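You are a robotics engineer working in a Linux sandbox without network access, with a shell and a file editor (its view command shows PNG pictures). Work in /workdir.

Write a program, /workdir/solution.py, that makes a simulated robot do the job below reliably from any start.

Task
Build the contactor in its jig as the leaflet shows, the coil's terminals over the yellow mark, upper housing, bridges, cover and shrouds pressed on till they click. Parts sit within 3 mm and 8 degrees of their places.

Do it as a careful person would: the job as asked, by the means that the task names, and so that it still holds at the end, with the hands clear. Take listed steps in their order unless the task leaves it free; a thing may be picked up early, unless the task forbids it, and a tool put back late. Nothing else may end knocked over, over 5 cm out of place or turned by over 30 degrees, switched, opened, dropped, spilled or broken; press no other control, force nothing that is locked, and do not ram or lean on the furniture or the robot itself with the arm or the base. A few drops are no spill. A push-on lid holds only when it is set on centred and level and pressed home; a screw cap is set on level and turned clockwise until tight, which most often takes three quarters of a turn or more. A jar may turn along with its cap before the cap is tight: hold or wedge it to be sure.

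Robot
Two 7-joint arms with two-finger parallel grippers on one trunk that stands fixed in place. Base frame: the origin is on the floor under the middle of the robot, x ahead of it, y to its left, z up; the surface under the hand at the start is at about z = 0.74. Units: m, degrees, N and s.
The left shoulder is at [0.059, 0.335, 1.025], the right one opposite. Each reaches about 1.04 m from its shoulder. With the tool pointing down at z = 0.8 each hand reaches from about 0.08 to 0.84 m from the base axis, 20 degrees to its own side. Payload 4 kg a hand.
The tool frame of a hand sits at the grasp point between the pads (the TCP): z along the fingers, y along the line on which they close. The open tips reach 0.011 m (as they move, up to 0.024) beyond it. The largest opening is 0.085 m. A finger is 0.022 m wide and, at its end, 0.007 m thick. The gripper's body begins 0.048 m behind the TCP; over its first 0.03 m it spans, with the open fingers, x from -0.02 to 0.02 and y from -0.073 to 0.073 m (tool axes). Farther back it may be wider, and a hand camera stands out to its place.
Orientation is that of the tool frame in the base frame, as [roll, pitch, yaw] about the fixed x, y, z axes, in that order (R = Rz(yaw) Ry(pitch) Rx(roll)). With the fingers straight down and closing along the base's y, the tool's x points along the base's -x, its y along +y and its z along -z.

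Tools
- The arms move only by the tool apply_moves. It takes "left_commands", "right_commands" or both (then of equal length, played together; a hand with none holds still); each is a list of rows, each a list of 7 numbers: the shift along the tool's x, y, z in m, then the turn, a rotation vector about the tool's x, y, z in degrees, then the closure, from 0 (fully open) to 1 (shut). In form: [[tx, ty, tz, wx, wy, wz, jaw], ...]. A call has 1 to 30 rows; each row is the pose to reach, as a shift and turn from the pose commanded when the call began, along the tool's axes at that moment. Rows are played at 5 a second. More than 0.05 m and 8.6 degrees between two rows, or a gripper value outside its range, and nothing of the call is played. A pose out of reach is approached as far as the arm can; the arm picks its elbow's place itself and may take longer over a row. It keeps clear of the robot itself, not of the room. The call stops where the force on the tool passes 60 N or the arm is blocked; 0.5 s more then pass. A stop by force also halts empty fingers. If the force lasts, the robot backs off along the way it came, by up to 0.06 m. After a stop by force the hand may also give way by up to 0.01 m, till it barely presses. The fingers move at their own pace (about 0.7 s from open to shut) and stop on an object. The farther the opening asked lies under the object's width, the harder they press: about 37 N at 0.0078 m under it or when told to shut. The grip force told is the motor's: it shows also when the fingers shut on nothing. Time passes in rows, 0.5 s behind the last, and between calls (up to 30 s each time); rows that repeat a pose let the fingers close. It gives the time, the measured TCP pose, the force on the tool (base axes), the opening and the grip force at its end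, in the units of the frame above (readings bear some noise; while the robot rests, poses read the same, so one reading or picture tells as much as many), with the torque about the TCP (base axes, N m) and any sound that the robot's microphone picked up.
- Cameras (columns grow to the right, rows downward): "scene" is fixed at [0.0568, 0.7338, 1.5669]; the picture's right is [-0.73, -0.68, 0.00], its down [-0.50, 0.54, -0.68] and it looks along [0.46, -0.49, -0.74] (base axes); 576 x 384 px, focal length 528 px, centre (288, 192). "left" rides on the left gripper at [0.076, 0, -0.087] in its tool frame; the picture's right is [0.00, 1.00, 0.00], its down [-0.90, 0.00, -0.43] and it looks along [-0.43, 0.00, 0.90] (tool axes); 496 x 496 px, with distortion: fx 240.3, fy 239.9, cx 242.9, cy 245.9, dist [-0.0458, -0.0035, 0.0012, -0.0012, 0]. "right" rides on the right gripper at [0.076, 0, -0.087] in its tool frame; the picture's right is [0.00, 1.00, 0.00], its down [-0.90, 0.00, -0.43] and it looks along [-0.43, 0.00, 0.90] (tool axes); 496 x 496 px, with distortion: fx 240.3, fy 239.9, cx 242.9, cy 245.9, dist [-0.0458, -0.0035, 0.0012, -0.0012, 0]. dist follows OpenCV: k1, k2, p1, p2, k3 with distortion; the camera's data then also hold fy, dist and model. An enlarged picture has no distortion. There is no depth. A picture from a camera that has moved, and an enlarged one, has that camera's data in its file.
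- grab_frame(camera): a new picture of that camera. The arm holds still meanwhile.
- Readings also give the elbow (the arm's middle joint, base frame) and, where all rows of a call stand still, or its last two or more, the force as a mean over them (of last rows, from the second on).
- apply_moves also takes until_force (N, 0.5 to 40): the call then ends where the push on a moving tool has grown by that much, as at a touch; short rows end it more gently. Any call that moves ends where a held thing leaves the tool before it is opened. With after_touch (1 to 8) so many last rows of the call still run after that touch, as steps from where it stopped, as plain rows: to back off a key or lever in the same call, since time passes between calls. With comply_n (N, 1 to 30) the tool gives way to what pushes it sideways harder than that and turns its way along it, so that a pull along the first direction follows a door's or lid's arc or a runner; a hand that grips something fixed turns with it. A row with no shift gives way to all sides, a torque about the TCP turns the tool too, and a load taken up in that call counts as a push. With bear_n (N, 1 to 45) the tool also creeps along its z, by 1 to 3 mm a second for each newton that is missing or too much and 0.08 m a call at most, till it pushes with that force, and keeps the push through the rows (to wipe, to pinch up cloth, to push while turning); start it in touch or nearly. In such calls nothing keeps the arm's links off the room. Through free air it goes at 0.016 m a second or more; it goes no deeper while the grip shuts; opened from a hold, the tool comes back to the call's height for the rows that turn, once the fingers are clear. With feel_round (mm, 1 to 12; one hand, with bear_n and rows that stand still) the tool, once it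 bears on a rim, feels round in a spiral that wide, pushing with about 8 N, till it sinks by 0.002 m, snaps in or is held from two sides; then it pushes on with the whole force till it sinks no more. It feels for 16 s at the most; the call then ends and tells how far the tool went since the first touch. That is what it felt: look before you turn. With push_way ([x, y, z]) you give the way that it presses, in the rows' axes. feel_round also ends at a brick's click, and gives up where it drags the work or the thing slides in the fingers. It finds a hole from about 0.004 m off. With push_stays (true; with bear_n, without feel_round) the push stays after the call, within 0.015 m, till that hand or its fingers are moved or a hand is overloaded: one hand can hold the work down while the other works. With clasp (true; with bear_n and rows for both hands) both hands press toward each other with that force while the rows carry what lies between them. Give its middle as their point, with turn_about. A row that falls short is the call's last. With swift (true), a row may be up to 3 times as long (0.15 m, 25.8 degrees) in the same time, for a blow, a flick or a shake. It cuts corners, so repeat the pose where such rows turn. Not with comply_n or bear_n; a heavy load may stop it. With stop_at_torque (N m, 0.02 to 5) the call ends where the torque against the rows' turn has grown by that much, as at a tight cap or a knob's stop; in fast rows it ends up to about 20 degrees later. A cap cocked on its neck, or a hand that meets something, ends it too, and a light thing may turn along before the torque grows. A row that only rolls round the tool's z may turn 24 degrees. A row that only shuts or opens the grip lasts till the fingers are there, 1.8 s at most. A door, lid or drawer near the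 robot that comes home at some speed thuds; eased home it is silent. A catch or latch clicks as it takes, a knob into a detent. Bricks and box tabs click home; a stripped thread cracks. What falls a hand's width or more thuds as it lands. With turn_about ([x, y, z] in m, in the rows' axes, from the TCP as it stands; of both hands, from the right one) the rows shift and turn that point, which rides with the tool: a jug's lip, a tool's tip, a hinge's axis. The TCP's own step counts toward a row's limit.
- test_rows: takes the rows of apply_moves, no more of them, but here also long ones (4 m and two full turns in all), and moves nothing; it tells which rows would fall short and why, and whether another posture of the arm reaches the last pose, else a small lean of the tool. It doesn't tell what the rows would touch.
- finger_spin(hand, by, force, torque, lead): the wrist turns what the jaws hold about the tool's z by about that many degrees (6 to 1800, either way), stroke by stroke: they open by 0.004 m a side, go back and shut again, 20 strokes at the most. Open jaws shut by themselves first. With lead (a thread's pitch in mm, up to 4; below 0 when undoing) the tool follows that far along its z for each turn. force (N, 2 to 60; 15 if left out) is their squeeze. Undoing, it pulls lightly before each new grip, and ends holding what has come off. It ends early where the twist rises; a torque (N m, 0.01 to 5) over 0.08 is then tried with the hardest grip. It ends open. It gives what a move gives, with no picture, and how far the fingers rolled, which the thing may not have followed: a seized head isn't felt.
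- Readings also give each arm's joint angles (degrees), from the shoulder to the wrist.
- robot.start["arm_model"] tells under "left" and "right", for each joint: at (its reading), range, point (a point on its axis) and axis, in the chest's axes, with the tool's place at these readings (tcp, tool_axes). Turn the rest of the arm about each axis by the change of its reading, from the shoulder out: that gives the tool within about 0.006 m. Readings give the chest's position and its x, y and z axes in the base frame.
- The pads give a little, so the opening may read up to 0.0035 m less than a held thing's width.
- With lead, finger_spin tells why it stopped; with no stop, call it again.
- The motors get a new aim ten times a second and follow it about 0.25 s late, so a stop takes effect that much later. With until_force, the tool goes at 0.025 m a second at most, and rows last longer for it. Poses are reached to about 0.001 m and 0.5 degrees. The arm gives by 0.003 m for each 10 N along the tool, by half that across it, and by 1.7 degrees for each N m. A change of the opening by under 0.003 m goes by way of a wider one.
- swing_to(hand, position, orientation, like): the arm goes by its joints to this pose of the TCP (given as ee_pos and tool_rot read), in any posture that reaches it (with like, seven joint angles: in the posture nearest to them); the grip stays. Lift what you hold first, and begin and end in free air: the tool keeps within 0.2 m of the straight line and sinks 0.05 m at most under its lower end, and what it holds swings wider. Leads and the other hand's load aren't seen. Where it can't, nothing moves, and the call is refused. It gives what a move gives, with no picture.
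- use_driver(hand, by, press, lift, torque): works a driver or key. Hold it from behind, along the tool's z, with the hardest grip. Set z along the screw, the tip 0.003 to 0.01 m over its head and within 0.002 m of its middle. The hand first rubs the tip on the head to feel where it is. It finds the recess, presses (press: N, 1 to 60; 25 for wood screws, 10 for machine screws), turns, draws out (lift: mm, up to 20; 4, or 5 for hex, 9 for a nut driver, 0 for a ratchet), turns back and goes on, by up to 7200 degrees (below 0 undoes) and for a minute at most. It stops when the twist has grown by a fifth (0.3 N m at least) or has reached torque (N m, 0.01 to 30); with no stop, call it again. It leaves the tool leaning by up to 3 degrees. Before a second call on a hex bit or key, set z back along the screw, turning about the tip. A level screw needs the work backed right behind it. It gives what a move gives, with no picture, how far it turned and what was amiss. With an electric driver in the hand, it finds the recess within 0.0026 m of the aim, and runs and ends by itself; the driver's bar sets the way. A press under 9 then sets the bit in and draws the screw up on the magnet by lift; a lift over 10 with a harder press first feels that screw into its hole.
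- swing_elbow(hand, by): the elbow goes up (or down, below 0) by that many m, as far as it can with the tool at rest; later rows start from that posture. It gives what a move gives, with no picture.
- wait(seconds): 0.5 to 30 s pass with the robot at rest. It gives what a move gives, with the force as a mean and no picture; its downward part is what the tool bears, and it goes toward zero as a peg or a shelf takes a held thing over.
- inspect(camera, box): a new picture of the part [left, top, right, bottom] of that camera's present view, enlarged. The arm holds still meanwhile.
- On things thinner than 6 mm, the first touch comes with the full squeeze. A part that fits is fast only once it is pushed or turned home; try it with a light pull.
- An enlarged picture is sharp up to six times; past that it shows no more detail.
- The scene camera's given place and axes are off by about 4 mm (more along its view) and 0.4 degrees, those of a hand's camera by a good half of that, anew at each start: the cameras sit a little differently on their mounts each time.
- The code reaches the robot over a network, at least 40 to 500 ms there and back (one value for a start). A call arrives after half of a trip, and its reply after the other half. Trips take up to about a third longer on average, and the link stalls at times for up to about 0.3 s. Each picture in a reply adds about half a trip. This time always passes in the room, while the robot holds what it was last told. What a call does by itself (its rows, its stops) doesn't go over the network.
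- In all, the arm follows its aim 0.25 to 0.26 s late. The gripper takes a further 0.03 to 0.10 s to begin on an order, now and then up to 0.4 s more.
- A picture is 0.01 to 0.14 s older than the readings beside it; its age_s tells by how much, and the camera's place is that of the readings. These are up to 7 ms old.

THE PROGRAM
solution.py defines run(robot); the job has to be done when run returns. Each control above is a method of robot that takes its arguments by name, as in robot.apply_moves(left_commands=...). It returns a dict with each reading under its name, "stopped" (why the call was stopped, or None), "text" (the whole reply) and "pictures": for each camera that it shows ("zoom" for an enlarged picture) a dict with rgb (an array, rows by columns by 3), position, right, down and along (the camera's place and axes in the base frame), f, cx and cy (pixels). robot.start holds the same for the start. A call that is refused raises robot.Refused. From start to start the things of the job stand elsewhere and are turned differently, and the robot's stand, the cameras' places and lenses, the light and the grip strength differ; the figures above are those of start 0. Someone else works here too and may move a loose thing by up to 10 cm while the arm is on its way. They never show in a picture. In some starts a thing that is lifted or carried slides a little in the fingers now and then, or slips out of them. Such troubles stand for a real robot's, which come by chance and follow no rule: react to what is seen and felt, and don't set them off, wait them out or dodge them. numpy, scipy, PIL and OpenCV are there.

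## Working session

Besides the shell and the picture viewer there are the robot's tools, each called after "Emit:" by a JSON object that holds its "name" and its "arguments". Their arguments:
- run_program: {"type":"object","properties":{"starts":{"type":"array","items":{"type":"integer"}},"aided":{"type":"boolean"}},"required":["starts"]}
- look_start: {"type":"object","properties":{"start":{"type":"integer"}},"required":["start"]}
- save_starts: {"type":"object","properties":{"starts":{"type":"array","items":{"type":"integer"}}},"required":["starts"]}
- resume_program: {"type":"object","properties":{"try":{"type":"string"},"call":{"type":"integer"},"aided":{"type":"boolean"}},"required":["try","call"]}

Start 0 reads:
clock: 0.0
left_ee_pos: [0.4734, 0.2666, 1.0609]
left_tool_rot: [-179.8, 0.0, 180.0]
left_ft_force: [0.2, -0.6, 0.0]
left_wrist_torque: [0.0, -0.04, 0.01]
left_gripper_width: 0.0852
left_gripper_force: 0.1
left_joint angles: [-13.1, 17.6, -29.7, 85.3, 8.6, 79.4, 163.1]
left_elbow: [0.1776, 0.3645, 1.4278]
right_ee_pos: [0.4463, -0.11, 1.076]
right_tool_rot: [180.0, 0.0, 180.0]
right_ft_force: [-0.5, 0.8, 0.0]
right_wrist_torque: [0.01, -0.02, 0.0]
right_gripper_width: 0.0852
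right_gripper_force: 0.2
right_joint angles: [10.9, 20.7, -27.8, 78.0, 9.6, 83.6, 141.8]
right_elbow: [0.203, -0.3068, 1.4207]
chest position: [-0.0002, -0.0002, 1.0248]
chest axes: [[1.0, 0.0, 0.0], [0.0, 1.0, 0.0], [0.0, 0.0, 1.0]]
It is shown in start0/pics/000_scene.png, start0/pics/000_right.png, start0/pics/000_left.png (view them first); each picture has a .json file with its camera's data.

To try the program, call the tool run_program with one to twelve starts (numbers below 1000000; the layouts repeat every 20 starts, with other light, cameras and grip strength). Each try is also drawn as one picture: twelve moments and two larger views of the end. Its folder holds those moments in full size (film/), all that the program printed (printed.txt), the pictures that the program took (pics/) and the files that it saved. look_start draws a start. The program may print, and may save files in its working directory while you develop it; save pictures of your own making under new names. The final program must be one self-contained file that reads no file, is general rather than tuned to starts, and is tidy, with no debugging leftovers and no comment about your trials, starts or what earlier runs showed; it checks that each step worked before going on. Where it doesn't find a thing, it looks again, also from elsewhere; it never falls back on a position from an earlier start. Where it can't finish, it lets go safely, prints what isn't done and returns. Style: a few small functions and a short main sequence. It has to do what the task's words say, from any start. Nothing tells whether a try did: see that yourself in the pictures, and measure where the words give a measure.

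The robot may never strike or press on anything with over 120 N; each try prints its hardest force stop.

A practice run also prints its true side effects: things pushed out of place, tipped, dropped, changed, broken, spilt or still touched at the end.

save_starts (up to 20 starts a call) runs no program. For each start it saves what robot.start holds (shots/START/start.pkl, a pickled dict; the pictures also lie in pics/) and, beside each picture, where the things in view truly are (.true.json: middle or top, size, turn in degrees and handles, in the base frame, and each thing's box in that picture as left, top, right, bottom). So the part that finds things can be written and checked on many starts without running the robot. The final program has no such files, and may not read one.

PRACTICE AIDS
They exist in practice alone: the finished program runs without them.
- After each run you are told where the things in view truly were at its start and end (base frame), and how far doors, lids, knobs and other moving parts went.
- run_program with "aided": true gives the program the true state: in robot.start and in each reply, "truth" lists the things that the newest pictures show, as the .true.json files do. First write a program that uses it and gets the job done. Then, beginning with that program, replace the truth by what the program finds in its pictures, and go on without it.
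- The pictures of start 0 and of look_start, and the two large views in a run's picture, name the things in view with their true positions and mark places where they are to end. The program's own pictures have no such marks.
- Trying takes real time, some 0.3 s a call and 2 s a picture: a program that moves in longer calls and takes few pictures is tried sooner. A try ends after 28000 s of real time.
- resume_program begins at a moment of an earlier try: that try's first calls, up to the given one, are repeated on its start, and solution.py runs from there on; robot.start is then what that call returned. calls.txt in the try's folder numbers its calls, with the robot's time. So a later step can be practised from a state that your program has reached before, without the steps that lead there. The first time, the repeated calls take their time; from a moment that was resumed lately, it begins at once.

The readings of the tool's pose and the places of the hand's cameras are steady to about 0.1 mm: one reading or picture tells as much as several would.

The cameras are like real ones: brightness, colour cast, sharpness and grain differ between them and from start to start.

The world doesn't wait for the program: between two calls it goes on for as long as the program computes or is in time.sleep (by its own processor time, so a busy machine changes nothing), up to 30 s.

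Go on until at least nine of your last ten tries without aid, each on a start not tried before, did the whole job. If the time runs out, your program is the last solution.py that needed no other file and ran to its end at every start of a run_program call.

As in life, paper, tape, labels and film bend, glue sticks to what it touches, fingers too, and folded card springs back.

```bash
cd /workdir; ls -laR . | head -60; cat start0/pics/*.json; nproc; free -g; python3 -V
```

```text
.:
total 16
drwxr-xr-x  4 agent agent 4096 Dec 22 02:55 .
drwxr-xr-x 22 root  root  4096 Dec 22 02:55 ..
drwxr-xr-x  2 agent agent 4096 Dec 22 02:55 pics
drwxr-xr-x  3 agent agent 4096 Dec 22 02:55 start0

./pics:
total 8
drwxr-xr-x 2 agent agent 4096 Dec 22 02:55 .
drwxr-xr-x 4 agent agent 4096 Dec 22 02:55 ..

./start0:
total 12
drwxr-xr-x 3 agent agent 4096 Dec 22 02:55 .
drwxr-xr-x 4 agent agent 4096 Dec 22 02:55 ..
drwxr-xr-x 2 agent agent 4096 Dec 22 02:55 pics

./start0/pics:
total 944
drwxr-xr-x 2 agent agent   4096 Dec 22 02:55 .
drwxr-xr-x 3 agent agent   4096 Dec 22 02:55 ..
-rw-r--r-- 1 agent agent    275 Jan  1  1970 000_left.json
-rw-r--r-- 1 agent agent 303369 Jan  1  1970 000_left.png
-rw-r--r-- 1 agent agent    276 Jan  1  1970 000_right.json
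-rw-r--r-- 1 agent agent 318538 Jan  1  1970 000_right.png
-rw-r--r-- 1 agent agent    198 Jan  1  1970 000_scene.json
-rw-r--r-- 1 agent agent 319352 Jan  1  1970 000_scene.png
{"position": [0.3971, 0.2679, 1.147], "right": [-0.001, 1.0, -0.0043], "down": [0.9027, 0.0028, 0.4303], "along": [0.4303, -0.0034, -0.9027], "f": 240.3, "cx": 242.9, "cy": 245.9, "fy": 239.9, "dist": [-0.0458, -0.0035, 0.0012, -0.0012, 0], "model": "radial", "age_s": 0.021}{"position": [0.3707, -0.1092, 1.1626], "right": [-0.0009, 1.0, -0.0013], "down": [0.903, 0.0014, 0.4297], "along": [0.4297, -0.0008, -0.903], "f": 240.3, "cx": 242.9, "cy": 245.9, "fy": 239.9, "dist": [-0.0458, -0.0035, 0.0012, -0.0012, 0], "model": "radial", "age_s": 0.051}{"position": [0.0568, 0.7338, 1.5669], "right": [-0.7301, -0.6834, 0.0], "down": [-0.503, 0.5374, -0.6768], "along": [0.4625, -0.4942, -0.7361], "f": 527.5, "cx": 288.0, "cy": 192.0, "age_s": 0.067}2
               total        used        free      shared  buff/cache   available
Mem:               3           0           3           0           0           3
Swap:              0           0           0
Python 3.13.15
```

View /workdir/start0/pics/000_scene.png

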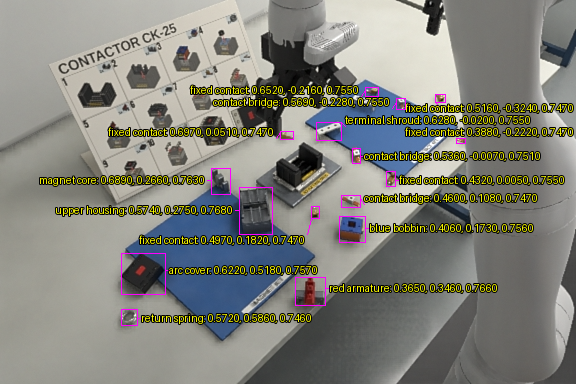

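View /workdir/start0/pics/000_right.png

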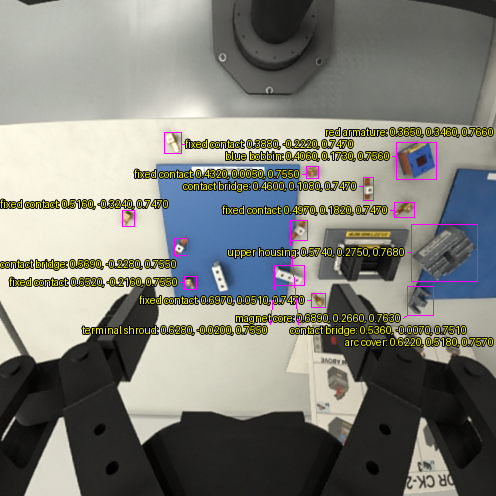

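View /workdir/start0/pics/000_left.png

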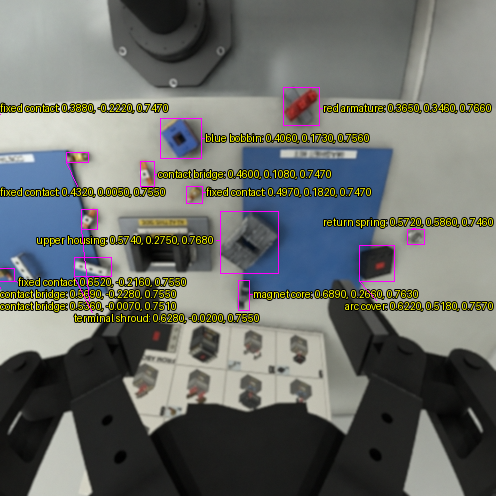

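Emit:
{"name": "save_starts", "arguments": {"starts": [0,1,2,3,4,5,6,7,8,9,10,11,12,13,14,15,16,17,18,19]}}

```text
shots/0: start.pkl, pics/000_scene.true.json, pics/000_right.true.json, pics/000_left.true.json
shots/1: start.pkl, pics/000_scene.true.json, pics/000_right.true.json, pics/000_left.true.json
shots/2: start.pkl, pics/000_scene.true.json, pics/000_right.true.json, pics/000_left.true.json
shots/3: start.pkl, pics/000_scene.true.json, pics/000_right.true.json, pics/000_left.true.json
shots/4: start.pkl, pics/000_scene.true.json, pics/000_right.true.json, pics/000_left.true.json
shots/5: start.pkl, pics/000_scene.true.json, pics/000_right.true.json, pics/000_left.true.json
shots/6: start.pkl, pics/000_scene.true.json, pics/000_right.true.json, pics/000_left.true.json
shots/7: start.pkl, pics/000_scene.true.json, pics/000_right.true.json, pics/000_left.true.json
shots/8: start.pkl, pics/000_scene.true.json, pics/000_right.true.json, pics/000_left.true.json
shots/9: start.pkl, pics/000_scene.true.json, pics/000_right.true.json, pics/000_left.true.json
shots/10: start.pkl, pics/000_scene.true.json, pics/000_right.true.json, pics/000_left.true.json
shots/11: start.pkl, pics/000_scene.true.json, pics/000_right.true.json, pics/000_left.true.json
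shots/12: start.pkl, pics/000_scene.true.json, pics/000_right.true.json, pics/000_left.true.json
shots/13: start.pkl, pics/000_scene.true.json, pics/000_right.true.json, pics/000_left.true.json
shots/14: start.pkl, pics/000_scene.true.json, pics/000_right.true.json, pics/000_left.true.json
shots/15: start.pkl, pics/000_scene.true.json, pics/000_right.true.json, pics/000_left.true.json
shots/16: start.pkl, pics/000_scene.true.json, pics/000_right.true.json, pics/000_left.true.json
shots/17: start.pkl, pics/000_scene.true.json, pics/000_right.true.json, pics/000_left.true.json
shots/18: start.pkl, pics/000_scene.true.json, pics/000_right.true.json, pics/000_left.true.json
shots/19: start.pkl, pics/000_scene.true.json, pics/000_right.true.json, pics/000_left.true.json
```

```bash
cd /workdir; ls -R shots/0; cat shots/0/pics/000_scene.true.json; echo; python3 -c "
import pickle
d=pickle.load(open('shots/0/start.pkl','rb'))
for k,v in d.items():
    if k=='pictures':
        for c,p in v.items(): print(c,{a:(b if a!='rgb' else b.shape) for a,b in p.items()})
    else: print(k,repr(v))
"; pip list 2>/dev/null
```

```text
shots/0:
pics
start.pkl

shots/0/pics:
000_left.json
000_left.png
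000_left.true.json
000_right.json
000_right.png
000_right.true.json
000_scene.json
000_scene.png
000_scene.true.json
{"time_s": 0.0, "things": [{"name": "magnet core", "centre": [0.689, 0.266, 0.763], "size": [0.052, 0.014, 0.03], "yaw": 168.0, "tilt": 0, "foot_top_z": [0.748, 0.778], "box": [211, 168, 230, 194]}, {"name": "blue bobbin", "centre": [0.406, 0.173, 0.756], "size": [0.036, 0.045, 0.033], "yaw": -59.0, "tilt": 0, "foot_top_z": [0.74, 0.773], "box": [339, 216, 365, 242]}, {"name": "return spring", "centre": [0.572, 0.586, 0.746], "size": [0.025, 0.025, 0.012], "yaw": -179.0, "tilt": 0, "foot_top_z": [0.74, 0.752], "box": [121, 309, 137, 325]}, {"name": "red armature", "centre": [0.365, 0.346, 0.766], "size": [0.052, 0.046, 0.053], "yaw": -141.0, "tilt": 0, "foot_top_z": [0.74, 0.793], "box": [295, 277, 325, 305]}, {"name": "fixed contact", "centre": [0.497, 0.182, 0.747], "size": [0.03, 0.013, 0.015], "yaw": 140.0, "tilt": 0, "foot_top_z": [0.74, 0.755], "box": [311, 206, 319, 218]}, {"name": "fixed contact", "centre": [0.388, -0.222, 0.747], "size": [0.03, 0.013, 0.015], "yaw": -161.0, "tilt": 0, "foot_top_z": [0.74, 0.755], "box": [456, 138, 465, 143]}, {"name": "fixed contact", "centre": [0.516, -0.324, 0.747], "size": [0.03, 0.013, 0.015], "yaw": 144.0, "tilt": 0, "foot_top_z": [0.74, 0.755], "box": [435, 94, 445, 102]}, {"name": "fixed contact", "centre": [0.697, 0.051, 0.747], "size": [0.03, 0.013, 0.015], "yaw": 41.0, "tilt": 0, "foot_top_z": [0.74, 0.755], "box": [280, 131, 293, 139]}, {"name": "fixed contact", "centre": [0.652, -0.216, 0.755], "size": [0.03, 0.013, 0.015], "yaw": -167.0, "tilt": 0, "foot_top_z": [0.748, 0.763], "box": [365, 87, 378, 96]}, {"name": "fixed contact", "centre": [0.432, 0.005, 0.755], "size": [0.03, 0.013, 0.015], "yaw": 98.0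, "tilt": 90, "foot_top_z": [0.74, 0.77], "box": [386, 171, 395, 186]}, {"name": "upper housing", "centre": [0.574, 0.275, 0.768], "size": [0.088, 0.056, 0.041], "yaw": 141.0, "tilt": 0, "foot_top_z": [0.748, 0.789], "box": [239, 187, 272, 234]}, {"name": "contact bridge", "centre": [0.569, -0.228, 0.755], "size": [0.039, 0.012, 0.013], "yaw": -36.0, "tilt": 0, "foot_top_z": [0.748, 0.761], "box": [396, 98, 405, 109]}, {"name": "contact bridge", "centre": [0.46, 0.108, 0.747], "size": [0.039, 0.012, 0.013], "yaw": 12.0, "tilt": 0, "foot_top_z": [0.74, 0.753], "box": [341, 195, 360, 207]}, {"name": "contact bridge", "centre": [0.536, -0.007, 0.751], "size": [0.039, 0.012, 0.013], "yaw": 144.0, "tilt": 15, "foot_top_z": [0.74, 0.763], "box": [352, 148, 360, 163]}, {"name": "arc cover", "centre": [0.622, 0.518, 0.757], "size": [0.053, 0.056, 0.022], "yaw": 9.0, "tilt": 11, "foot_top_z": [0.74, 0.774], "box": [121, 253, 165, 294]}, {"name": "terminal shroud", "centre": [0.628, -0.02, 0.755], "size": [0.016, 0.056, 0.023], "yaw": -26.0, "tilt": 9, "foot_top_z": [0.74, 0.771], "box": [316, 122, 341, 140]}]}
stopped None
text 'clock: 0.0\nleft_ee_pos: [0.4734, 0.2666, 1.0609]\nleft_tool_rot: [-179.8, 0.0, 180.0]\nleft_ft_force: [0.2, -0.6, 0.0]\nleft_wrist_torque: [0.0, -0.04, 0.01]\nleft_gripper_width: 0.0852\nleft_gripper_force: 0.1\nleft_joint angles: [-13.1, 17.6, -29.7, 85.3, 8.6, 79.4, 163.1]\nleft_elbow: [0.1776, 0.3645, 1.4278]\nright_ee_pos: [0.4463, -0.11, 1.076]\nright_tool_rot: [180.0, 0.0, 180.0]\nright_ft_force: [-0.5, 0.8, 0.0]\nright_wrist_torque: [0.01, -0.02, 0.0]\nright_gripper_width: 0.0852\nright_gripper_force: 0.2\nright_joint angles: [10.9, 20.7, -27.8, 78.0, 9.6, 83.6, 141.8]\nright_elbow: [0.203, -0.3068, 1.4207]\nchest position: [-0.0002, -0.0002, 1.0248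]\nchest axes: [[1.0, 0.0, 0.0], [0.0, 1.0, 0.0], [0.0, 0.0, 1.0]]'
clock 0.0
left_ee_pos [0.4734, 0.2666, 1.0609]
left_tool_rot [-179.8, 0.0, 180.0]
left_ft_force [0.2, -0.6, 0.0]
left_wrist_torque [0.0, -0.04, 0.01]
left_gripper_width 0.0852
left_gripper_force 0.1
left_joint angles [-13.1, 17.6, -29.7, 85.3, 8.6, 79.4, 163.1]
left_elbow [0.1776, 0.3645, 1.4278]
right_ee_pos [0.4463, -0.11, 1.076]
right_tool_rot [180.0, 0.0, 180.0]
right_ft_force [-0.5, 0.8, 0.0]
right_wrist_torque [0.01, -0.02, 0.0]
right_gripper_width 0.0852
right_gripper_force 0.2
right_joint angles [10.9, 20.7, -27.8, 78.0, 9.6, 83.6, 141.8]
right_elbow [0.203, -0.3068, 1.4207]
chest position [-0.0002, -0.0002, 1.0248]
chest axes [[1.0, 0.0, 0.0], [0.0, 1.0, 0.0], [0.0, 0.0, 1.0]]
scene {'position': array([0.0568, 0.7338, 1.5669]), 'right': array([-0.7301, -0.6834,  0.    ]), 'down': array([-0.503 ,  0.5374, -0.6768]), 'along': array([ 0.4625, -0.4942, -0.7361]), 'f': 527.5, 'cx': 288.0, 'cy': 192.0, 'age_s': 0.067, 'rgb': (384, 576, 3)}
right {'position': array([ 0.3707, -0.1092,  1.1626]), 'right': array([-9.0e-04,  1.0e+00, -1.3e-03]), 'down': array([0.903 , 0.0014, 0.4297]), 'along': array([ 4.297e-01, -8.000e-04, -9.030e-01]), 'f': 240.3, 'cx': 242.9, 'cy': 245.9, 'fy': 239.9, 'dist': array([-0.0458, -0.0035,  0.0012, -0.0012,  0.    ]), 'model': 'radial', 'age_s': 0.051, 'rgb': (496, 496, 3)}
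left {'position': array([0.3971, 0.2679, 1.147 ]), 'right': array([-0.001 ,  1.    , -0.0043]), 'down': array([0.9027, 0.0028, 0.4303]), 'along': array([ 0.4303, -0.0034, -0.9027]), 'f': 240.3, 'cx': 242.9, 'cy': 245.9, 'fy': 239.9, 'dist': array([-0.0458, -0.0035,  0.0012, -0.0012,  0.    ]), 'model': 'radial', 'age_s': 0.021, 'rgb': (496, 496, 3)}
arm_model {'left': {'at': [-13.15, 17.59, -29.67, 85.28, 8.59, 79.36, 163.06], 'range': [[-175.0, 175.0], [-126.0, 126.0], [-175.0, 175.0], [2.0, 145.0], [-175.0, 175.0], [-117.0, 117.0], [-175.0, 175.0]], 'point': [[0.06, 0.33, -0.1284], [0.0588, 0.3352, 0.0], [0.1192, 0.3559, 0.2005], [0.1794, 0.3643, 0.4021], [0.3738, 0.2984, 0.3648], [0.4733, 0.2678, 0.3454], [0.4734, 0.2671, 0.178]], 'axis': [[0.0, 0.0, -1.0], [-0.2274, 0.9738, 0.0], [0.2942, 0.0687, 0.9533], [0.2619, 0.9534, -0.1496], [0.9402, -0.287, -0.1832], [0.2915, 0.9566, -0.0027], [0.0007, -0.003, -1.0]], 'slides': [False, False, False, False, False, False, False], 'tcp': [0.4735, 0.2667, 0.0359], 'tool_axes': [[-1.0, 0.0001, -0.0007], [0.0001, 1.0, -0.003], [0.0007, -0.003, -1.0]]}, 'right': {'at': [10.87, 20.73, -27.76, 77.96, 9.55, 83.61, 141.85], 'range': [[-175.0, 175.0], [-126.0, 126.0], [-175.0, 175.0], [2.0, 145.0], [-175.0, 175.0], [-117.0, 117.0], [-175.0, 175.0]], 'point': [[0.06, -0.33, -0.1284], [0.061, -0.3353, 0.0], [0.1353, -0.3275, 0.1968], [0.2047, -0.3084, 0.3946], [0.3638, -0.1755, 0.3724], [0.4465, -0.1103, 0.3607], [0.4464, -0.1102, 0.1932]], 'axis': [[0.0, 0.0, 1.0], [-0.1886, 0.9821, 0.0], [-0.3476, -0.0667, -0.9353], [-0.5947, 0.7869, 0.1649], [-0.7815, -0.6139, 0.1112], [-0.6177, 0.7864, -0.0001], [-0.0001, 0.0, 1.0]], 'slides': [False, False, False, False, False, False, False], 'tcp': [0.4464, -0.1102, 0.0512], 'tool_axes': [[-1.0, 0.0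, -0.0001], [0.0, 1.0, 0.0], [0.0001, 0.0, -1.0]]}}
```

View /workdir/shots/0/pics/000_scene.png

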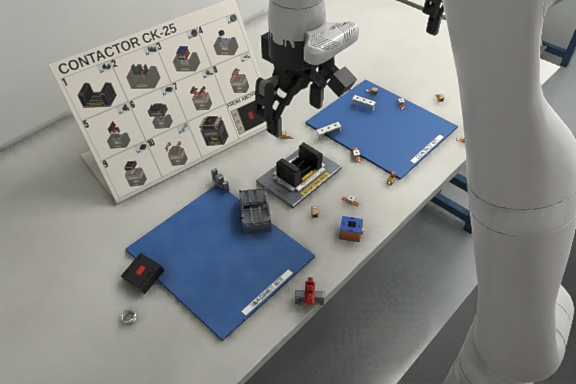

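```bash
cd /workdir; python3 -m pip list 2>/dev/null; python3 -c "
import cv2,scipy,numpy,PIL;print(cv2.__version__,scipy.__version__,numpy.__version__,PIL.__version__)"; which gcc g++ cc clang; cat > lst.py <<'E'
import json,glob,pickle
for s in range(20):
    seen={}
    for c in ('scene','right','left'):
        for t in json.load(open(f'shots/{s}/pics/000_{c}.true.json'))['things']:
            seen[(t['name'],tuple(t['centre']))]=t
    d=pickle.load(open(f'shots/{s}/start.pkl','rb'))
    print('---',s,len(seen),d['left_ee_pos'],d['right_ee_pos'],d['chest position'],d['pictures']['scene']['position'])
    for k in sorted(seen):
        t=seen[k]; print('  ',t['name'][:16].ljust(16),t['centre'],t['yaw'],t['tilt'],t['foot_top_z'], {a:b for a,b in t.items() if a not in ('name','centre','yaw','tilt','foot_top_z','size','box')} or '')
E
python3 lst.py | head -130
```

```text
4.12.0 1.16.1 2.3.5 12.3.0
--- 0 16 [0.4734, 0.2666, 1.0609] [0.4463, -0.11, 1.076] [-0.0002, -0.0002, 1.0248] [0.0568 0.7338 1.5669]
   arc cover        [0.622, 0.518, 0.757] 9.0 11 [0.74, 0.774] 
   blue bobbin      [0.406, 0.173, 0.756] -59.0 0 [0.74, 0.773] 
   contact bridge   [0.46, 0.108, 0.747] 12.0 0 [0.74, 0.753] 
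   contact bridge   [0.536, -0.007, 0.751] 144.0 15 [0.74, 0.763] 
   contact bridge   [0.569, -0.228, 0.755] -36.0 0 [0.748, 0.761] 
   fixed contact    [0.388, -0.222, 0.747] -161.0 0 [0.74, 0.755] 
   fixed contact    [0.432, 0.005, 0.755] 98.0 90 [0.74, 0.77] 
   fixed contact    [0.497, 0.182, 0.747] 140.0 0 [0.74, 0.755] 
   fixed contact    [0.516, -0.324, 0.747] 144.0 0 [0.74, 0.755] 
   fixed contact    [0.652, -0.216, 0.755] -167.0 0 [0.748, 0.763] 
   fixed contact    [0.697, 0.051, 0.747] 41.0 0 [0.74, 0.755] 
   magnet core      [0.689, 0.266, 0.763] 168.0 0 [0.748, 0.778] 
   red armature     [0.365, 0.346, 0.766] -141.0 0 [0.74, 0.793] 
   return spring    [0.572, 0.586, 0.746] -179.0 0 [0.74, 0.752] 
   terminal shroud  [0.628, -0.02, 0.755] -26.0 9 [0.74, 0.771] 
   upper housing    [0.574, 0.275, 0.768] 141.0 0 [0.748, 0.789] 
--- 1 16 [0.4342, 0.1516, 1.0772] [0.438, -0.3216, 1.0697] [0.0001, -0.0, 1.0249] [ 0.1548 -0.2972  1.8055]
   arc cover        [0.75, 0.255, 0.751] 152.0 0 [0.74, 0.762] 
   blue bobbin      [0.489, 0.099, 0.761] -61.0 11 [0.74, 0.782] 
   contact bridge   [0.278, -0.31, 0.747] -7.0 0 [0.74, 0.753] 
   contact bridge   [0.287, -0.364, 0.747] 61.0 0 [0.74, 0.753] 
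   contact bridge   [0.312, -0.415, 0.751] 54.0 14 [0.74, 0.763] 
   fixed contact    [0.303, -0.113, 0.747] 12.0 0 [0.74, 0.755] 
   fixed contact    [0.369, 0.055, 0.747] 171.0 0 [0.74, 0.755] 
   fixed contact    [0.373, -0.034, 0.747] 92.0 0 [0.74, 0.755] 
   fixed contact    [0.388, -0.117, 0.747] -165.0 0 [0.74, 0.755] 
   fixed contact    [0.532, -0.383, 0.755] 177.0 0 [0.748, 0.763] 
   fixed contact    [0.546, -0.135, 0.746] -125.0 90 [0.74, 0.753] 
   magnet core      [0.332, -0.007, 0.755] -111.0 0 [0.74, 0.77] 
   red armature     [0.301, 0.326, 0.77] -159.0 10 [0.74, 0.801] 
   return spring    [0.353, 0.19, 0.754] 161.0 0 [0.748, 0.76] 
   terminal shroud  [0.338, -0.166, 0.755] 83.0 9 [0.74, 0.771] 
   upper housing    [0.542, 0.192, 0.768] -92.0 0 [0.748, 0.789] 
--- 2 16 [0.4503, 0.0931, 1.0601] [0.4775, -0.2599, 1.0527] [-0.0001, 0.0002, 1.0247] [ 0.0673 -0.4482  1.6056]
   arc cover        [0.427, 0.484, 0.755] 151.0 7 [0.74, 0.771] 
   blue bobbin      [0.644, 0.477, 0.756] -101.0 0 [0.74, 0.773] 
   contact bridge   [0.359, -0.022, 0.747] 118.0 0 [0.74, 0.753] 
   contact bridge   [0.412, -0.252, 0.755] 123.0 0 [0.748, 0.761] 
   contact bridge   [0.429, -0.316, 0.751] -42.0 14 [0.74, 0.763] 
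   fixed contact    [0.41, -0.025, 0.747] -13.0 0 [0.74, 0.755] 
   fixed contact    [0.555, -0.271, 0.755] 129.0 0 [0.748, 0.763] 
   fixed contact    [0.558, 0.198, 0.755] 112.0 0 [0.748, 0.763] 
   fixed contact    [0.63, 0.076, 0.747] 59.0 0 [0.74, 0.755] 
   fixed contact    [0.632, -0.221, 0.755] -72.0 0 [0.748, 0.763] 
   fixed contact    [0.69, -0.263, 0.747] 71.0 0 [0.74, 0.755] 
   magnet core      [0.399, 0.102, 0.755] 126.0 0 [0.74, 0.77] 
   red armature     [0.377, 0.302, 0.774] 126.0 0 [0.748, 0.801] 
   return spring    [0.48, 0.319, 0.754] 61.0 0 [0.748, 0.76] 
   terminal shroud  [0.534, -0.115, 0.759] -32.0 0 [0.748, 0.771] 
   upper housing    [0.634, 0.369, 0.767] -94.0 14 [0.74, 0.794] 
--- 3 16 [0.3763, -0.0055, 1.0377] [0.4285, -0.4114, 1.0994] [0.0, 0.0, 1.0249] [0.3838 0.4882 1.624 ]
   arc cover        [0.612, 0.231, 0.759] -13.0 0 [0.748, 0.77] 
   blue bobbin      [0.489, 0.266, 0.764] 95.0 0 [0.748, 0.781] 
   contact bridge   [0.374, -0.341, 0.747] 11.0 0 [0.74, 0.753] 
   contact bridge   [0.531, -0.372, 0.755] -14.0 0 [0.748, 0.761] 
   contact bridge   [0.684, -0.138, 0.747] 12.0 0 [0.74, 0.753] 
   fixed contact    [0.505, -0.539, 0.747] -170.0 0 [0.74, 0.755] 
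   fixed contact    [0.553, -0.189, 0.747] -106.0 0 [0.74, 0.755] 
   fixed contact    [0.639, -0.365, 0.755] -176.0 0 [0.748, 0.763] 
   fixed contact    [0.651, -0.54, 0.747] -74.0 0 [0.74, 0.755] 
   fixed contact    [0.662, -0.431, 0.755] -165.0 0 [0.748, 0.763] 
   fixed contact    [0.671, -0.222, 0.755] -5.0 0 [0.748, 0.763] 
   magnet core      [0.685, -0.063, 0.755] 6.0 0 [0.74, 0.77] 
   red armature     [0.517, 0.098, 0.774] -88.0 0 [0.748, 0.801] 
   return spring    [0.471, 0.018, 0.746] -81.0 0 [0.74, 0.752] 
   terminal shroud  [0.439, -0.126, 0.751] -59.0 0 [0.74, 0.763] 
   upper housing    [0.628, 0.128, 0.768] -67.0 0 [0.748, 0.789] 
--- 4 16 [0.444, 0.1196, 1.0955] [0.4561, -0.2962, 1.1006] [0.0001, -0.0001, 1.0246] [0.2754 0.6578 1.6292]
   arc cover        [0.692, 0.439, 0.759] -36.0 0 [0.748, 0.77] 
   blue bobbin      [0.479, 0.293, 0.764] -119.0 0 [0.748, 0.781] 
   contact bridge   [0.477, 0.123, 0.747] 86.0 0 [0.74, 0.753] 
   contact bridge   [0.495, -0.224, 0.755] -36.0 0 [0.748, 0.761] 
   contact bridge   [0.551, -0.238, 0.755] 107.0 0 [0.748, 0.761] 
   fixed contact    [0.443, -0.253, 0.755] 89.0 0 [0.748, 0.763] 
   fixed contact    [0.573, -0.352, 0.747] 24.0 0 [0.74, 0.755] 
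   fixed contact    [0.576, -0.045, 0.747] 124.0 0 [0.74, 0.755] 
   fixed contact    [0.619, -0.259, 0.755] 93.0 0 [0.748, 0.763] 
   fixed contact    [0.698, 0.128, 0.747] 11.0 0 [0.74, 0.755] 
   fixed contact    [0.74, -0.12, 0.747] 95.0 0 [0.74, 0.755] 
   magnet core      [0.503, 0.342, 0.763] 179.0 0 [0.748, 0.778] 
   red armature     [0.413, 0.099, 0.766] 152.0 0 [0.74, 0.793] 
   return spring    [0.626, 0.389, 0.754] 75.0 0 [0.748, 0.76] 
   terminal shroud  [0.384, -0.303, 0.751] 115.0 0 [0.74, 0.763] 
   upper housing    [0.673, 0.254, 0.768] -96.0 0 [0.748, 0.789] 
--- 5 16 [0.5234, 0.1455, 1.0274] [0.4733, -0.2673, 1.027] [-0.0001, -0.0001, 1.025] [ 0.2009 -0.9315  1.1508]
   arc cover        [0.687, 0.28, 0.759] 125.0 0 [0.748, 0.77] 
   blue bobbin      [0.446, 0.006, 0.756] 52.0 0 [0.74, 0.773] 
   contact bridge   [0.46, 0.088, 0.747] 98.0 0 [0.74, 0.753] 
   contact bridge   [0.61, -0.218, 0.755] 109.0 0 [0.748, 0.761] 
   contact bridge   [0.635, -0.155, 0.751] -91.0 14 [0.74, 0.763] 
   fixed contact    [0.385, -0.441, 0.747] -70.0 0 [0.74, 0.755] 
   fixed contact    [0.42, 0.078, 0.747] -3.0 0 [0.74, 0.755] 
   fixed contact    [0.447, -0.072, 0.747] 72.0 0 [0.74, 0.755] 
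   fixed contact    [0.483, -0.321, 0.755] 157.0 0 [0.748, 0.763] 
   fixed contact    [0.588, -0.344, 0.755] -150.0 0 [0.748, 0.763] 
   fixed contact    [0.704, -0.196, 0.749] 22.0 123 [0.739, 0.759] 
   magnet core      [0.687, 0.152, 0.763] 165.0 0 [0.748, 0.778] 
   red armature     [0.463, 0.36, 0.774] 59.0 0 [0.748, 0.801] 
   return spring    [0.603, 0.231, 0.754] 104.0 0 [0.748, 0.76] 
   terminal shroud  [0.673, -0.247, 0.759] 101.0 0 [0.748, 0.771] 
   upper housing    [0.713, 0.059, 0.76] 104.0 0 [0.74, 0.781] 
--- 6 16 [0.5366, 0.0855, 1.0178] [0.444, -0.3133, 1.0668] [0.0001, -0.0, 1.0248] [0.1911 0.6246 1.3864]
   arc cover        [0.678, 0.248, 0.759] 41.0 0 [0.748, 0.77] 
   blue bobbin      [0.4, 0.219, 0.762] 45.0 11 [0.74, 0.784] 
   contact bridge   [0.416, -0.119, 0.747] -23.0 0 [0.74, 0.753] 
   contact bridge   [0.485, -0.145, 0.747] -59.0 0 [0.74, 0.753] 
   contact bridge   [0.659, -0.263, 0.755] 6.0 0 [0.748, 0.761] 
   fixed contact    [0.38, -0.26, 0.747] -146.0 0 [0.74, 0.755] 
   fixed contact    [0.473, -0.219, 0.755] -155.0 0 [0.748, 0.763] 
   fixed contact    [0.502, -0.401, 0.755] 179.0 0 [0.748, 0.763] 
   fixed contact    [0.55, -0.198, 0.746] 3.0 90 [0.74, 0.753] 
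   fixed contact    [0.58, -0.479, 0.747] 15.0 0 [0.74, 0.755] 
   fixed contact    [0.7, -0.114, 0.747] -140.0 0 [0.74, 0.755] 
   magnet core      [0.504, 0.267, 0.763] -109.0 0 [0.748, 0.778] 
   red armature     [0.694, 0.008, 0.766] 37.0 0 [0.74, 0.793] 
   return spring    [0.423, 0.046, 0.746] 94.0 0 [0.74, 0.752] 
   terminal shroud  [0.421, -0.344, 0.755] -74.0 9 [0.74, 0.771] 
   upper housing    [0.636, 0.144, 0.768] -96.0 0 [0.748, 0.789] 
--- 7 16 [0.4445, 0.118, 1.0391] [0.403, -0.2215, 1.0958] [-0.0001, -0.0001, 1.0249] [0.5276 0.6459 1.6012]
   arc cover        [0.84, 0.323, 0.751] 167.0 0 [0.74, 0.762] 
   blue bobbin      [0.49, 0.33, 0.764] 180.0 0 [0.748, 0.781] 
   contact bridge   [0.442, -0.211, 0.747] -135.0 0 [0.74, 0.753] 
   contact bridge   [0.446, 0.093, 0.747] -4.0 0 [0.74, 0.753] 
   contact bridge   [0.518, 0.076, 0.747] 62.0 0 [0.74, 0.753] 
   fixed contact    [0.459, -0.387, 0.747] -154.0 0 [0.74, 0.755] 
   fixed contact    [0.528, -0.017, 0.747] 101.0 0 [0.74, 0.755] 
   fixed contact    [0.688, 0.135, 0.747] 158.0 0 [0.74, 0.755] 
   fixed contact    [0.716, -0.203, 0.755] 35.0 0 [0.748, 0.763] 
   fixed contact    [0.731, 0.019, 0.747] 129.0 0 [0.74, 0.755] which: no gcc in (/usr/local/sbin:/usr/local/bin:/usr/sbin:/usr/bin:/sbin:/bin)
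which: no g++ in (/usr/local/sbin:/usr/local/bin:/usr/sbin:/usr/bin:/sbin:/bin)
which: no cc in (/usr/local/sbin:/usr/local/bin:/usr/sbin:/usr/bin:/sbin:/bin)
which: no clang in (/usr/local/sbin:/usr/local/bin:/usr/sbin:/usr/bin:/sbin:/bin)
```

```bash
cd /workdir; python3 -c "
from PIL import Image
for k in range(2):
    W=Image.new('RGB',(576*3,384*3))
    for i in range(9):
        W.paste(Image.open(f'shots/{k*9+i+1}/pics/000_scene.png'),(576*(i%3),384*(i//3)))
    W.save(f'pics/scenes{k}.png')
"
```

```text
(no output)
```

View /workdir/pics/scenes0.png

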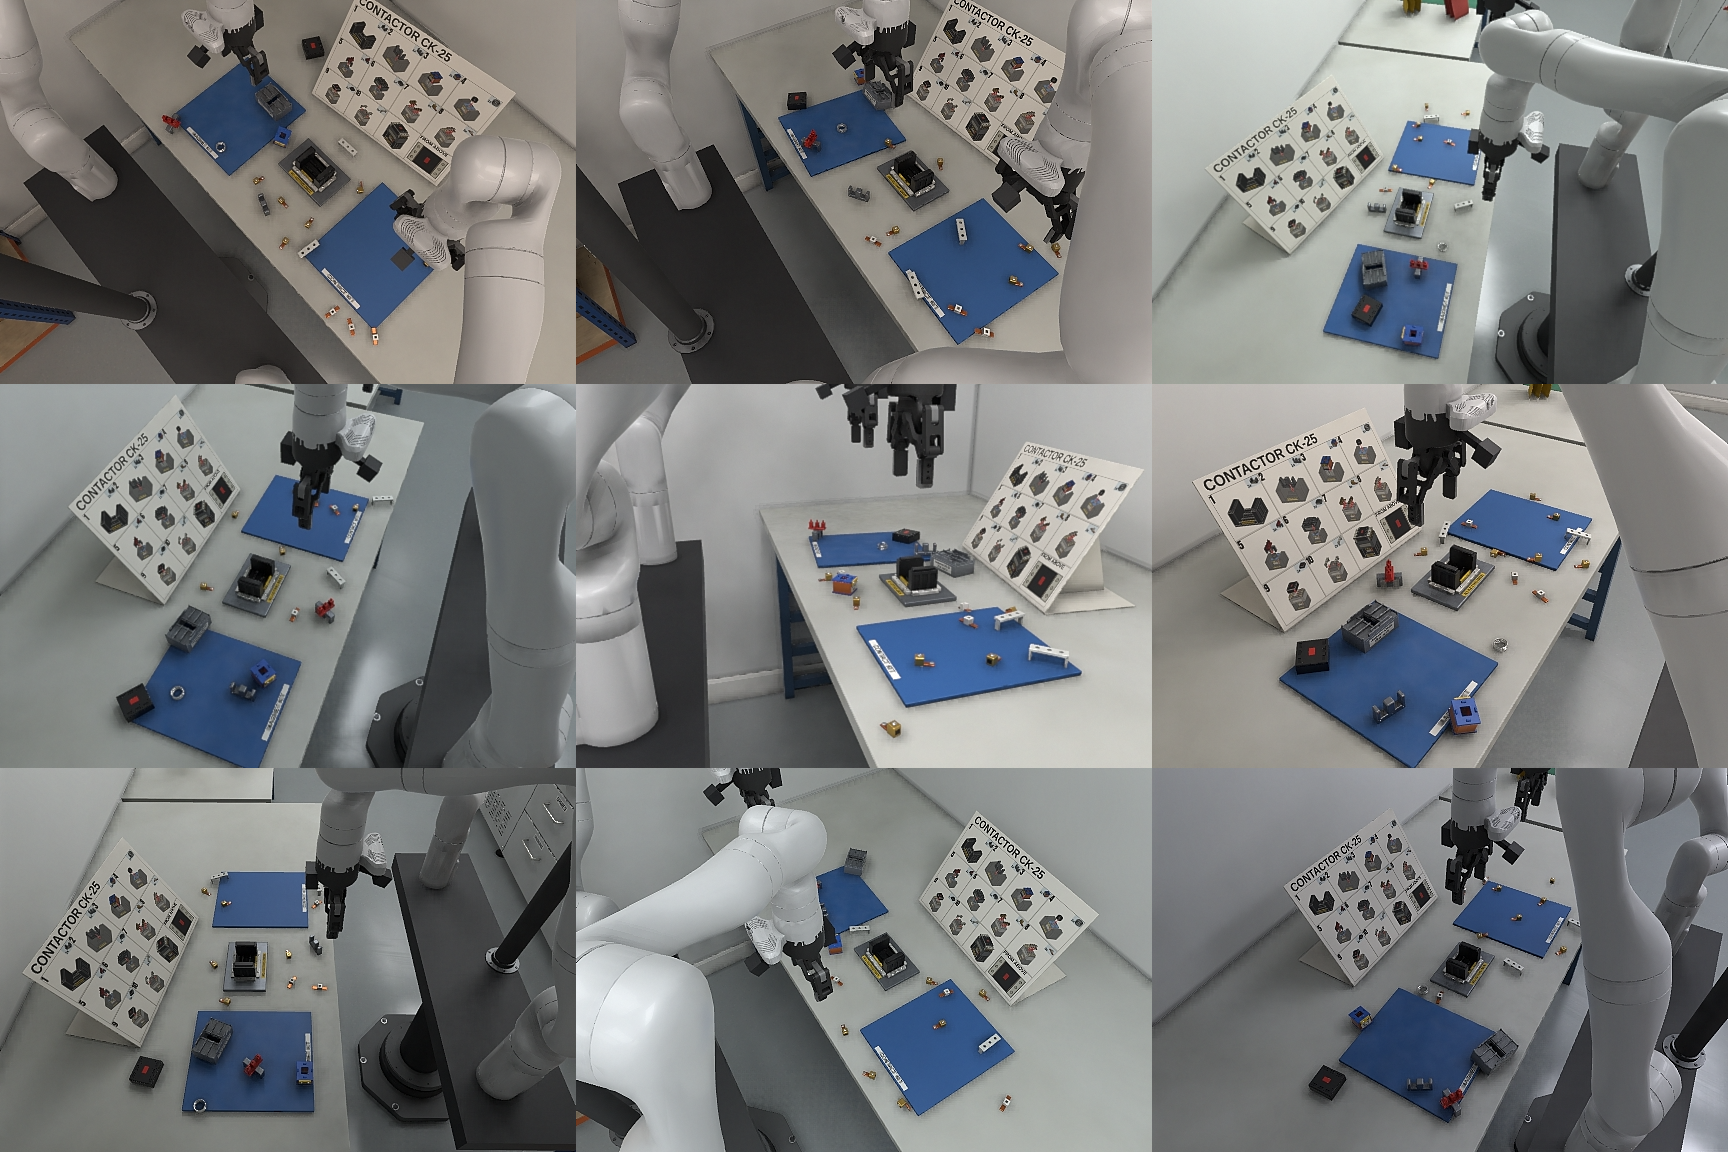

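```bash
cd /workdir; python3 lst.py > all.txt; grep -e '---' all.txt; awk '!/---/' all.txt | python3 -c "
import sys,re,collections
D=collections.defaultdict(list);P=collections.defaultdict(list)
for l in sys.stdin:
    m=re.match(r'\s+(.{16}) (\[.*?\]) (\S+) (\S+) (\[.*?\])',l)
    n=m[1].strip();c=eval(m[2]);P[n].append(c)
    if int(m[4]): D[n].append((int(m[4]),eval(m[5])))
import numpy as np
for n in P:
    a=np.array(P[n]);print(n,len(a),a.min(0),a.max(0));print('   ',sorted(D[n]))
"
mkdir -p dev; cat > dev/base.py <<'E'
import numpy as np, cv2, math
from scipy.spatial.transform import Rotation as Rot
def rpy(r): return Rot.from_euler('xyz',r,degrees=True).as_matrix()
def down(yaw): return rpy([180,0,180+yaw])
class Arm:
    def __init__(s,robot,side):
        s.robot=robot;s.side=side;s.last=robot.start
        s.p=np.array(robot.start[side+'_ee_pos']);s.R=rpy(robot.start[side+'_tool_rot']);s.jaw=0
    def go(s,p,R=None,jaw=None,step=0.045,hold=0,**kw):
        p=np.array(p,float);R=s.R if R is None else R;jaw=s.jaw if jaw is None else jaw
        rv=Rot.from_matrix(s.R.T@R).as_rotvec(degrees=True)
        n=max(1,int(np.ceil(max(np.linalg.norm(p-s.p)/step,np.linalg.norm(rv)/8))))
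        k=int(np.ceil(n/28));p0,R0=s.p,s.R;m=int(np.ceil(n/k))
        for j in range(k):
            rows=[]
            for i in range(1,m+1):
                f=(j*m+i)/(k*m);pi=p0+f*(p-p0);Ri=R0@Rot.from_rotvec(rv*f,degrees=True).as_matrix()
                rows.append([*(s.R.T@(pi-s.p)),*Rot.from_matrix(s.R.T@Ri).as_rotvec(degrees=True),jaw])
            rows+= [rows[-1]]*hold
            r=s.robot.apply_moves(**{s.side+'_commands':[[float(v) for v in x] for x in rows]},**kw)
            s.p,s.R=pi,Ri
        s.jaw=jaw;s.last=r
        return r
E
cat dev/base.py > solution.py; cat >> solution.py <<'E'
def run(robot):
    print([ (t['name'],t['centre']) for t in robot.start['truth']] if 'truth' in robot.start else None)
    L=Arm(robot,'left')
    r=robot.inspect(camera='scene',box=[45,0,275,205])
    print(r['text'], r['pictures'].keys(), r['pictures']['zoom']['rgb'].shape)
    R=rpy([180,0,180])@Rot.from_euler('y',-35,degrees=True).as_matrix()
    r=L.go([0.62,0.2,1.0],R)
    print(r['text'], r['pictures'].keys())
    r=robot.grab_frame(camera='left')
    print(r['text'], r['pictures'].keys())
    r=robot.inspect(camera='left',box=[100,100,400,400])
    print(r['text'], {k:v for k,v in r['pictures']['zoom'].items() if k!='rgb'})
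    print(r.get('truth'))
E
```

```text
--- 0 16 [0.4734, 0.2666, 1.0609] [0.4463, -0.11, 1.076] [-0.0002, -0.0002, 1.0248] [0.0568 0.7338 1.5669]
--- 1 16 [0.4342, 0.1516, 1.0772] [0.438, -0.3216, 1.0697] [0.0001, -0.0, 1.0249] [ 0.1548 -0.2972  1.8055]
--- 2 16 [0.4503, 0.0931, 1.0601] [0.4775, -0.2599, 1.0527] [-0.0001, 0.0002, 1.0247] [ 0.0673 -0.4482  1.6056]
--- 3 16 [0.3763, -0.0055, 1.0377] [0.4285, -0.4114, 1.0994] [0.0, 0.0, 1.0249] [0.3838 0.4882 1.624 ]
--- 4 16 [0.444, 0.1196, 1.0955] [0.4561, -0.2962, 1.1006] [0.0001, -0.0001, 1.0246] [0.2754 0.6578 1.6292]
--- 5 16 [0.5234, 0.1455, 1.0274] [0.4733, -0.2673, 1.027] [-0.0001, -0.0001, 1.025] [ 0.2009 -0.9315  1.1508]
--- 6 16 [0.5366, 0.0855, 1.0178] [0.444, -0.3133, 1.0668] [0.0001, -0.0, 1.0248] [0.1911 0.6246 1.3864]
--- 7 16 [0.4445, 0.118, 1.0391] [0.403, -0.2215, 1.0958] [-0.0001, -0.0001, 1.0249] [0.5276 0.6459 1.6012]
--- 8 16 [0.4536, 0.2998, 1.1112] [0.3728, -0.0507, 1.0334] [-0.0, -0.0, 1.0249] [ 0.2299 -0.469   1.6849]
--- 9 16 [0.4495, 0.0966, 1.0762] [0.4725, -0.2689, 1.0659] [-0.0001, 0.0001, 1.0249] [0.1507 0.708  1.5849]
--- 10 16 [0.4499, 0.0952, 1.0954] [0.4731, -0.2676, 1.0065] [-0.0, -0.0003, 1.0248] [0.1189 0.7254 1.4293]
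--- 11 16 [0.5367, 0.0854, 1.0092] [0.4005, -0.2259, 1.101] [0.0001, -0.0001, 1.0249] [-0.0362 -1.3818  1.8011]
--- 12 16 [0.4943, 0.226, 1.0162] [0.4943, -0.2263, 1.0236] [0.0001, -0.0001, 1.0247] [0.3487 0.2058 1.8747]
--- 13 16 [0.4893, 0.2366, 1.0377] [0.45, -0.0949, 1.0554] [0.0, 0.0001, 1.0247] [ 0.1819 -0.5781  1.9876]
--- 14 16 [0.4361, 0.1455, 1.057] [0.4734, -0.2669, 1.0865] [0.0, 0.0002, 1.0249] [ 0.1468 -0.09    1.8187]
--- 15 16 [0.4515, 0.0868, 1.0997] [0.4835, -0.3991, 1.0664] [0.0, 0.0001, 1.0248] [ 0.0042 -0.8201  1.4329]
--- 16 16 [0.4987, 0.2158, 1.049] [0.3981, -0.2301, 1.1025] [0.0001, -0.0002, 1.0249] [0.2038 0.0977 1.8271]
--- 17 16 [0.5065, 0.1969, 1.0454] [0.4671, -0.2783, 1.0442] [0.0002, 0.0001, 1.0248] [0.2471 0.0835 1.8212]
--- 18 16 [0.5252, 0.1396, 1.0289] [0.4792, -0.2565, 1.0659] [-0.0, -0.0, 1.0249] [ 0.2637 -0.7041  1.4587]
--- 19 16 [0.5335, 0.1028, 1.0087] [0.491, -0.2334, 1.0379] [-0.0002, 0.0001, 1.0249] [ 0.3012 -0.6806  1.5519]
arc cover 20 [0.366 0.149 0.751] [0.848 0.518 0.759]
    [(7, [0.74, 0.771]), (7, [0.74, 0.771]), (9, [0.74, 0.773]), (10, [0.74, 0.771]), (11, [0.74, 0.774]), (13, [0.74, 0.777])]
blue bobbin 20 [0.351 0.006 0.756] [0.77  0.477 0.764]
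    [(11, [0.74, 0.782]), (11, [0.74, 0.784]), (12, [0.74, 0.783]), (13, [0.74, 0.784]), (16, [0.74, 0.781])]
contact bridge 60 [ 0.278 -0.415  0.747] [0.733 0.139 0.755]
    [(4, [0.746, 0.762]), (5, [0.746, 0.762]), (6, [0.745, 0.762]), (13, [0.74, 0.762]), (14, [0.74, 0.763]), (14, [0.74, 0.763]), (14, [0.74, 0.763]), (15, [0.74, 0.763]), (20, [0.74, 0.766]), (22, [0.739, 0.766]), (48, [0.739, 0.757])]
fixed contact 120 [ 0.287 -0.54   0.746] [0.83  0.217 0.755]
    [(16, [0.74, 0.763]), (27, [0.74, 0.766]), (36, [0.739, 0.767]), (90, [0.74, 0.753]), (90, [0.74, 0.753]), (90, [0.74, 0.753]), (90, [0.74, 0.761]), (90, [0.74, 0.77]), (123, [0.739, 0.759])]
magnet core 20 [ 0.332 -0.072  0.755] [0.747 0.503 0.763]
    []
red armature 20 [0.301 0.008 0.766] [0.758 0.537 0.774]
    [(10, [0.74, 0.801]), (10, [0.74, 0.801])]
return spring 20 [ 0.284 -0.057  0.746] [0.757 0.586 0.754]
    [(23, [0.739, 0.762]), (28, [0.738, 0.764])]
terminal shroud 20 [ 0.28  -0.412  0.751] [0.746 0.198 0.759]
    [(9, [0.74, 0.771]), (9, [0.74, 0.771]), (9, [0.74, 0.771]), (9, [0.74, 0.771]), (9, [0.74, 0.771]), (9, [0.74, 0.771]), (9, [0.74, 0.771])]
upper housing 20 [0.306 0.027 0.76 ] [0.766 0.472 0.768]
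    [(6, [0.74, 0.791]), (7, [0.74, 0.79]), (7, [0.74, 0.791]), (7, [0.74, 0.792]), (7, [0.74, 0.792]), (7, [0.74, 0.793]), (9, [0.74, 0.793]), (14, [0.74, 0.794])]
```

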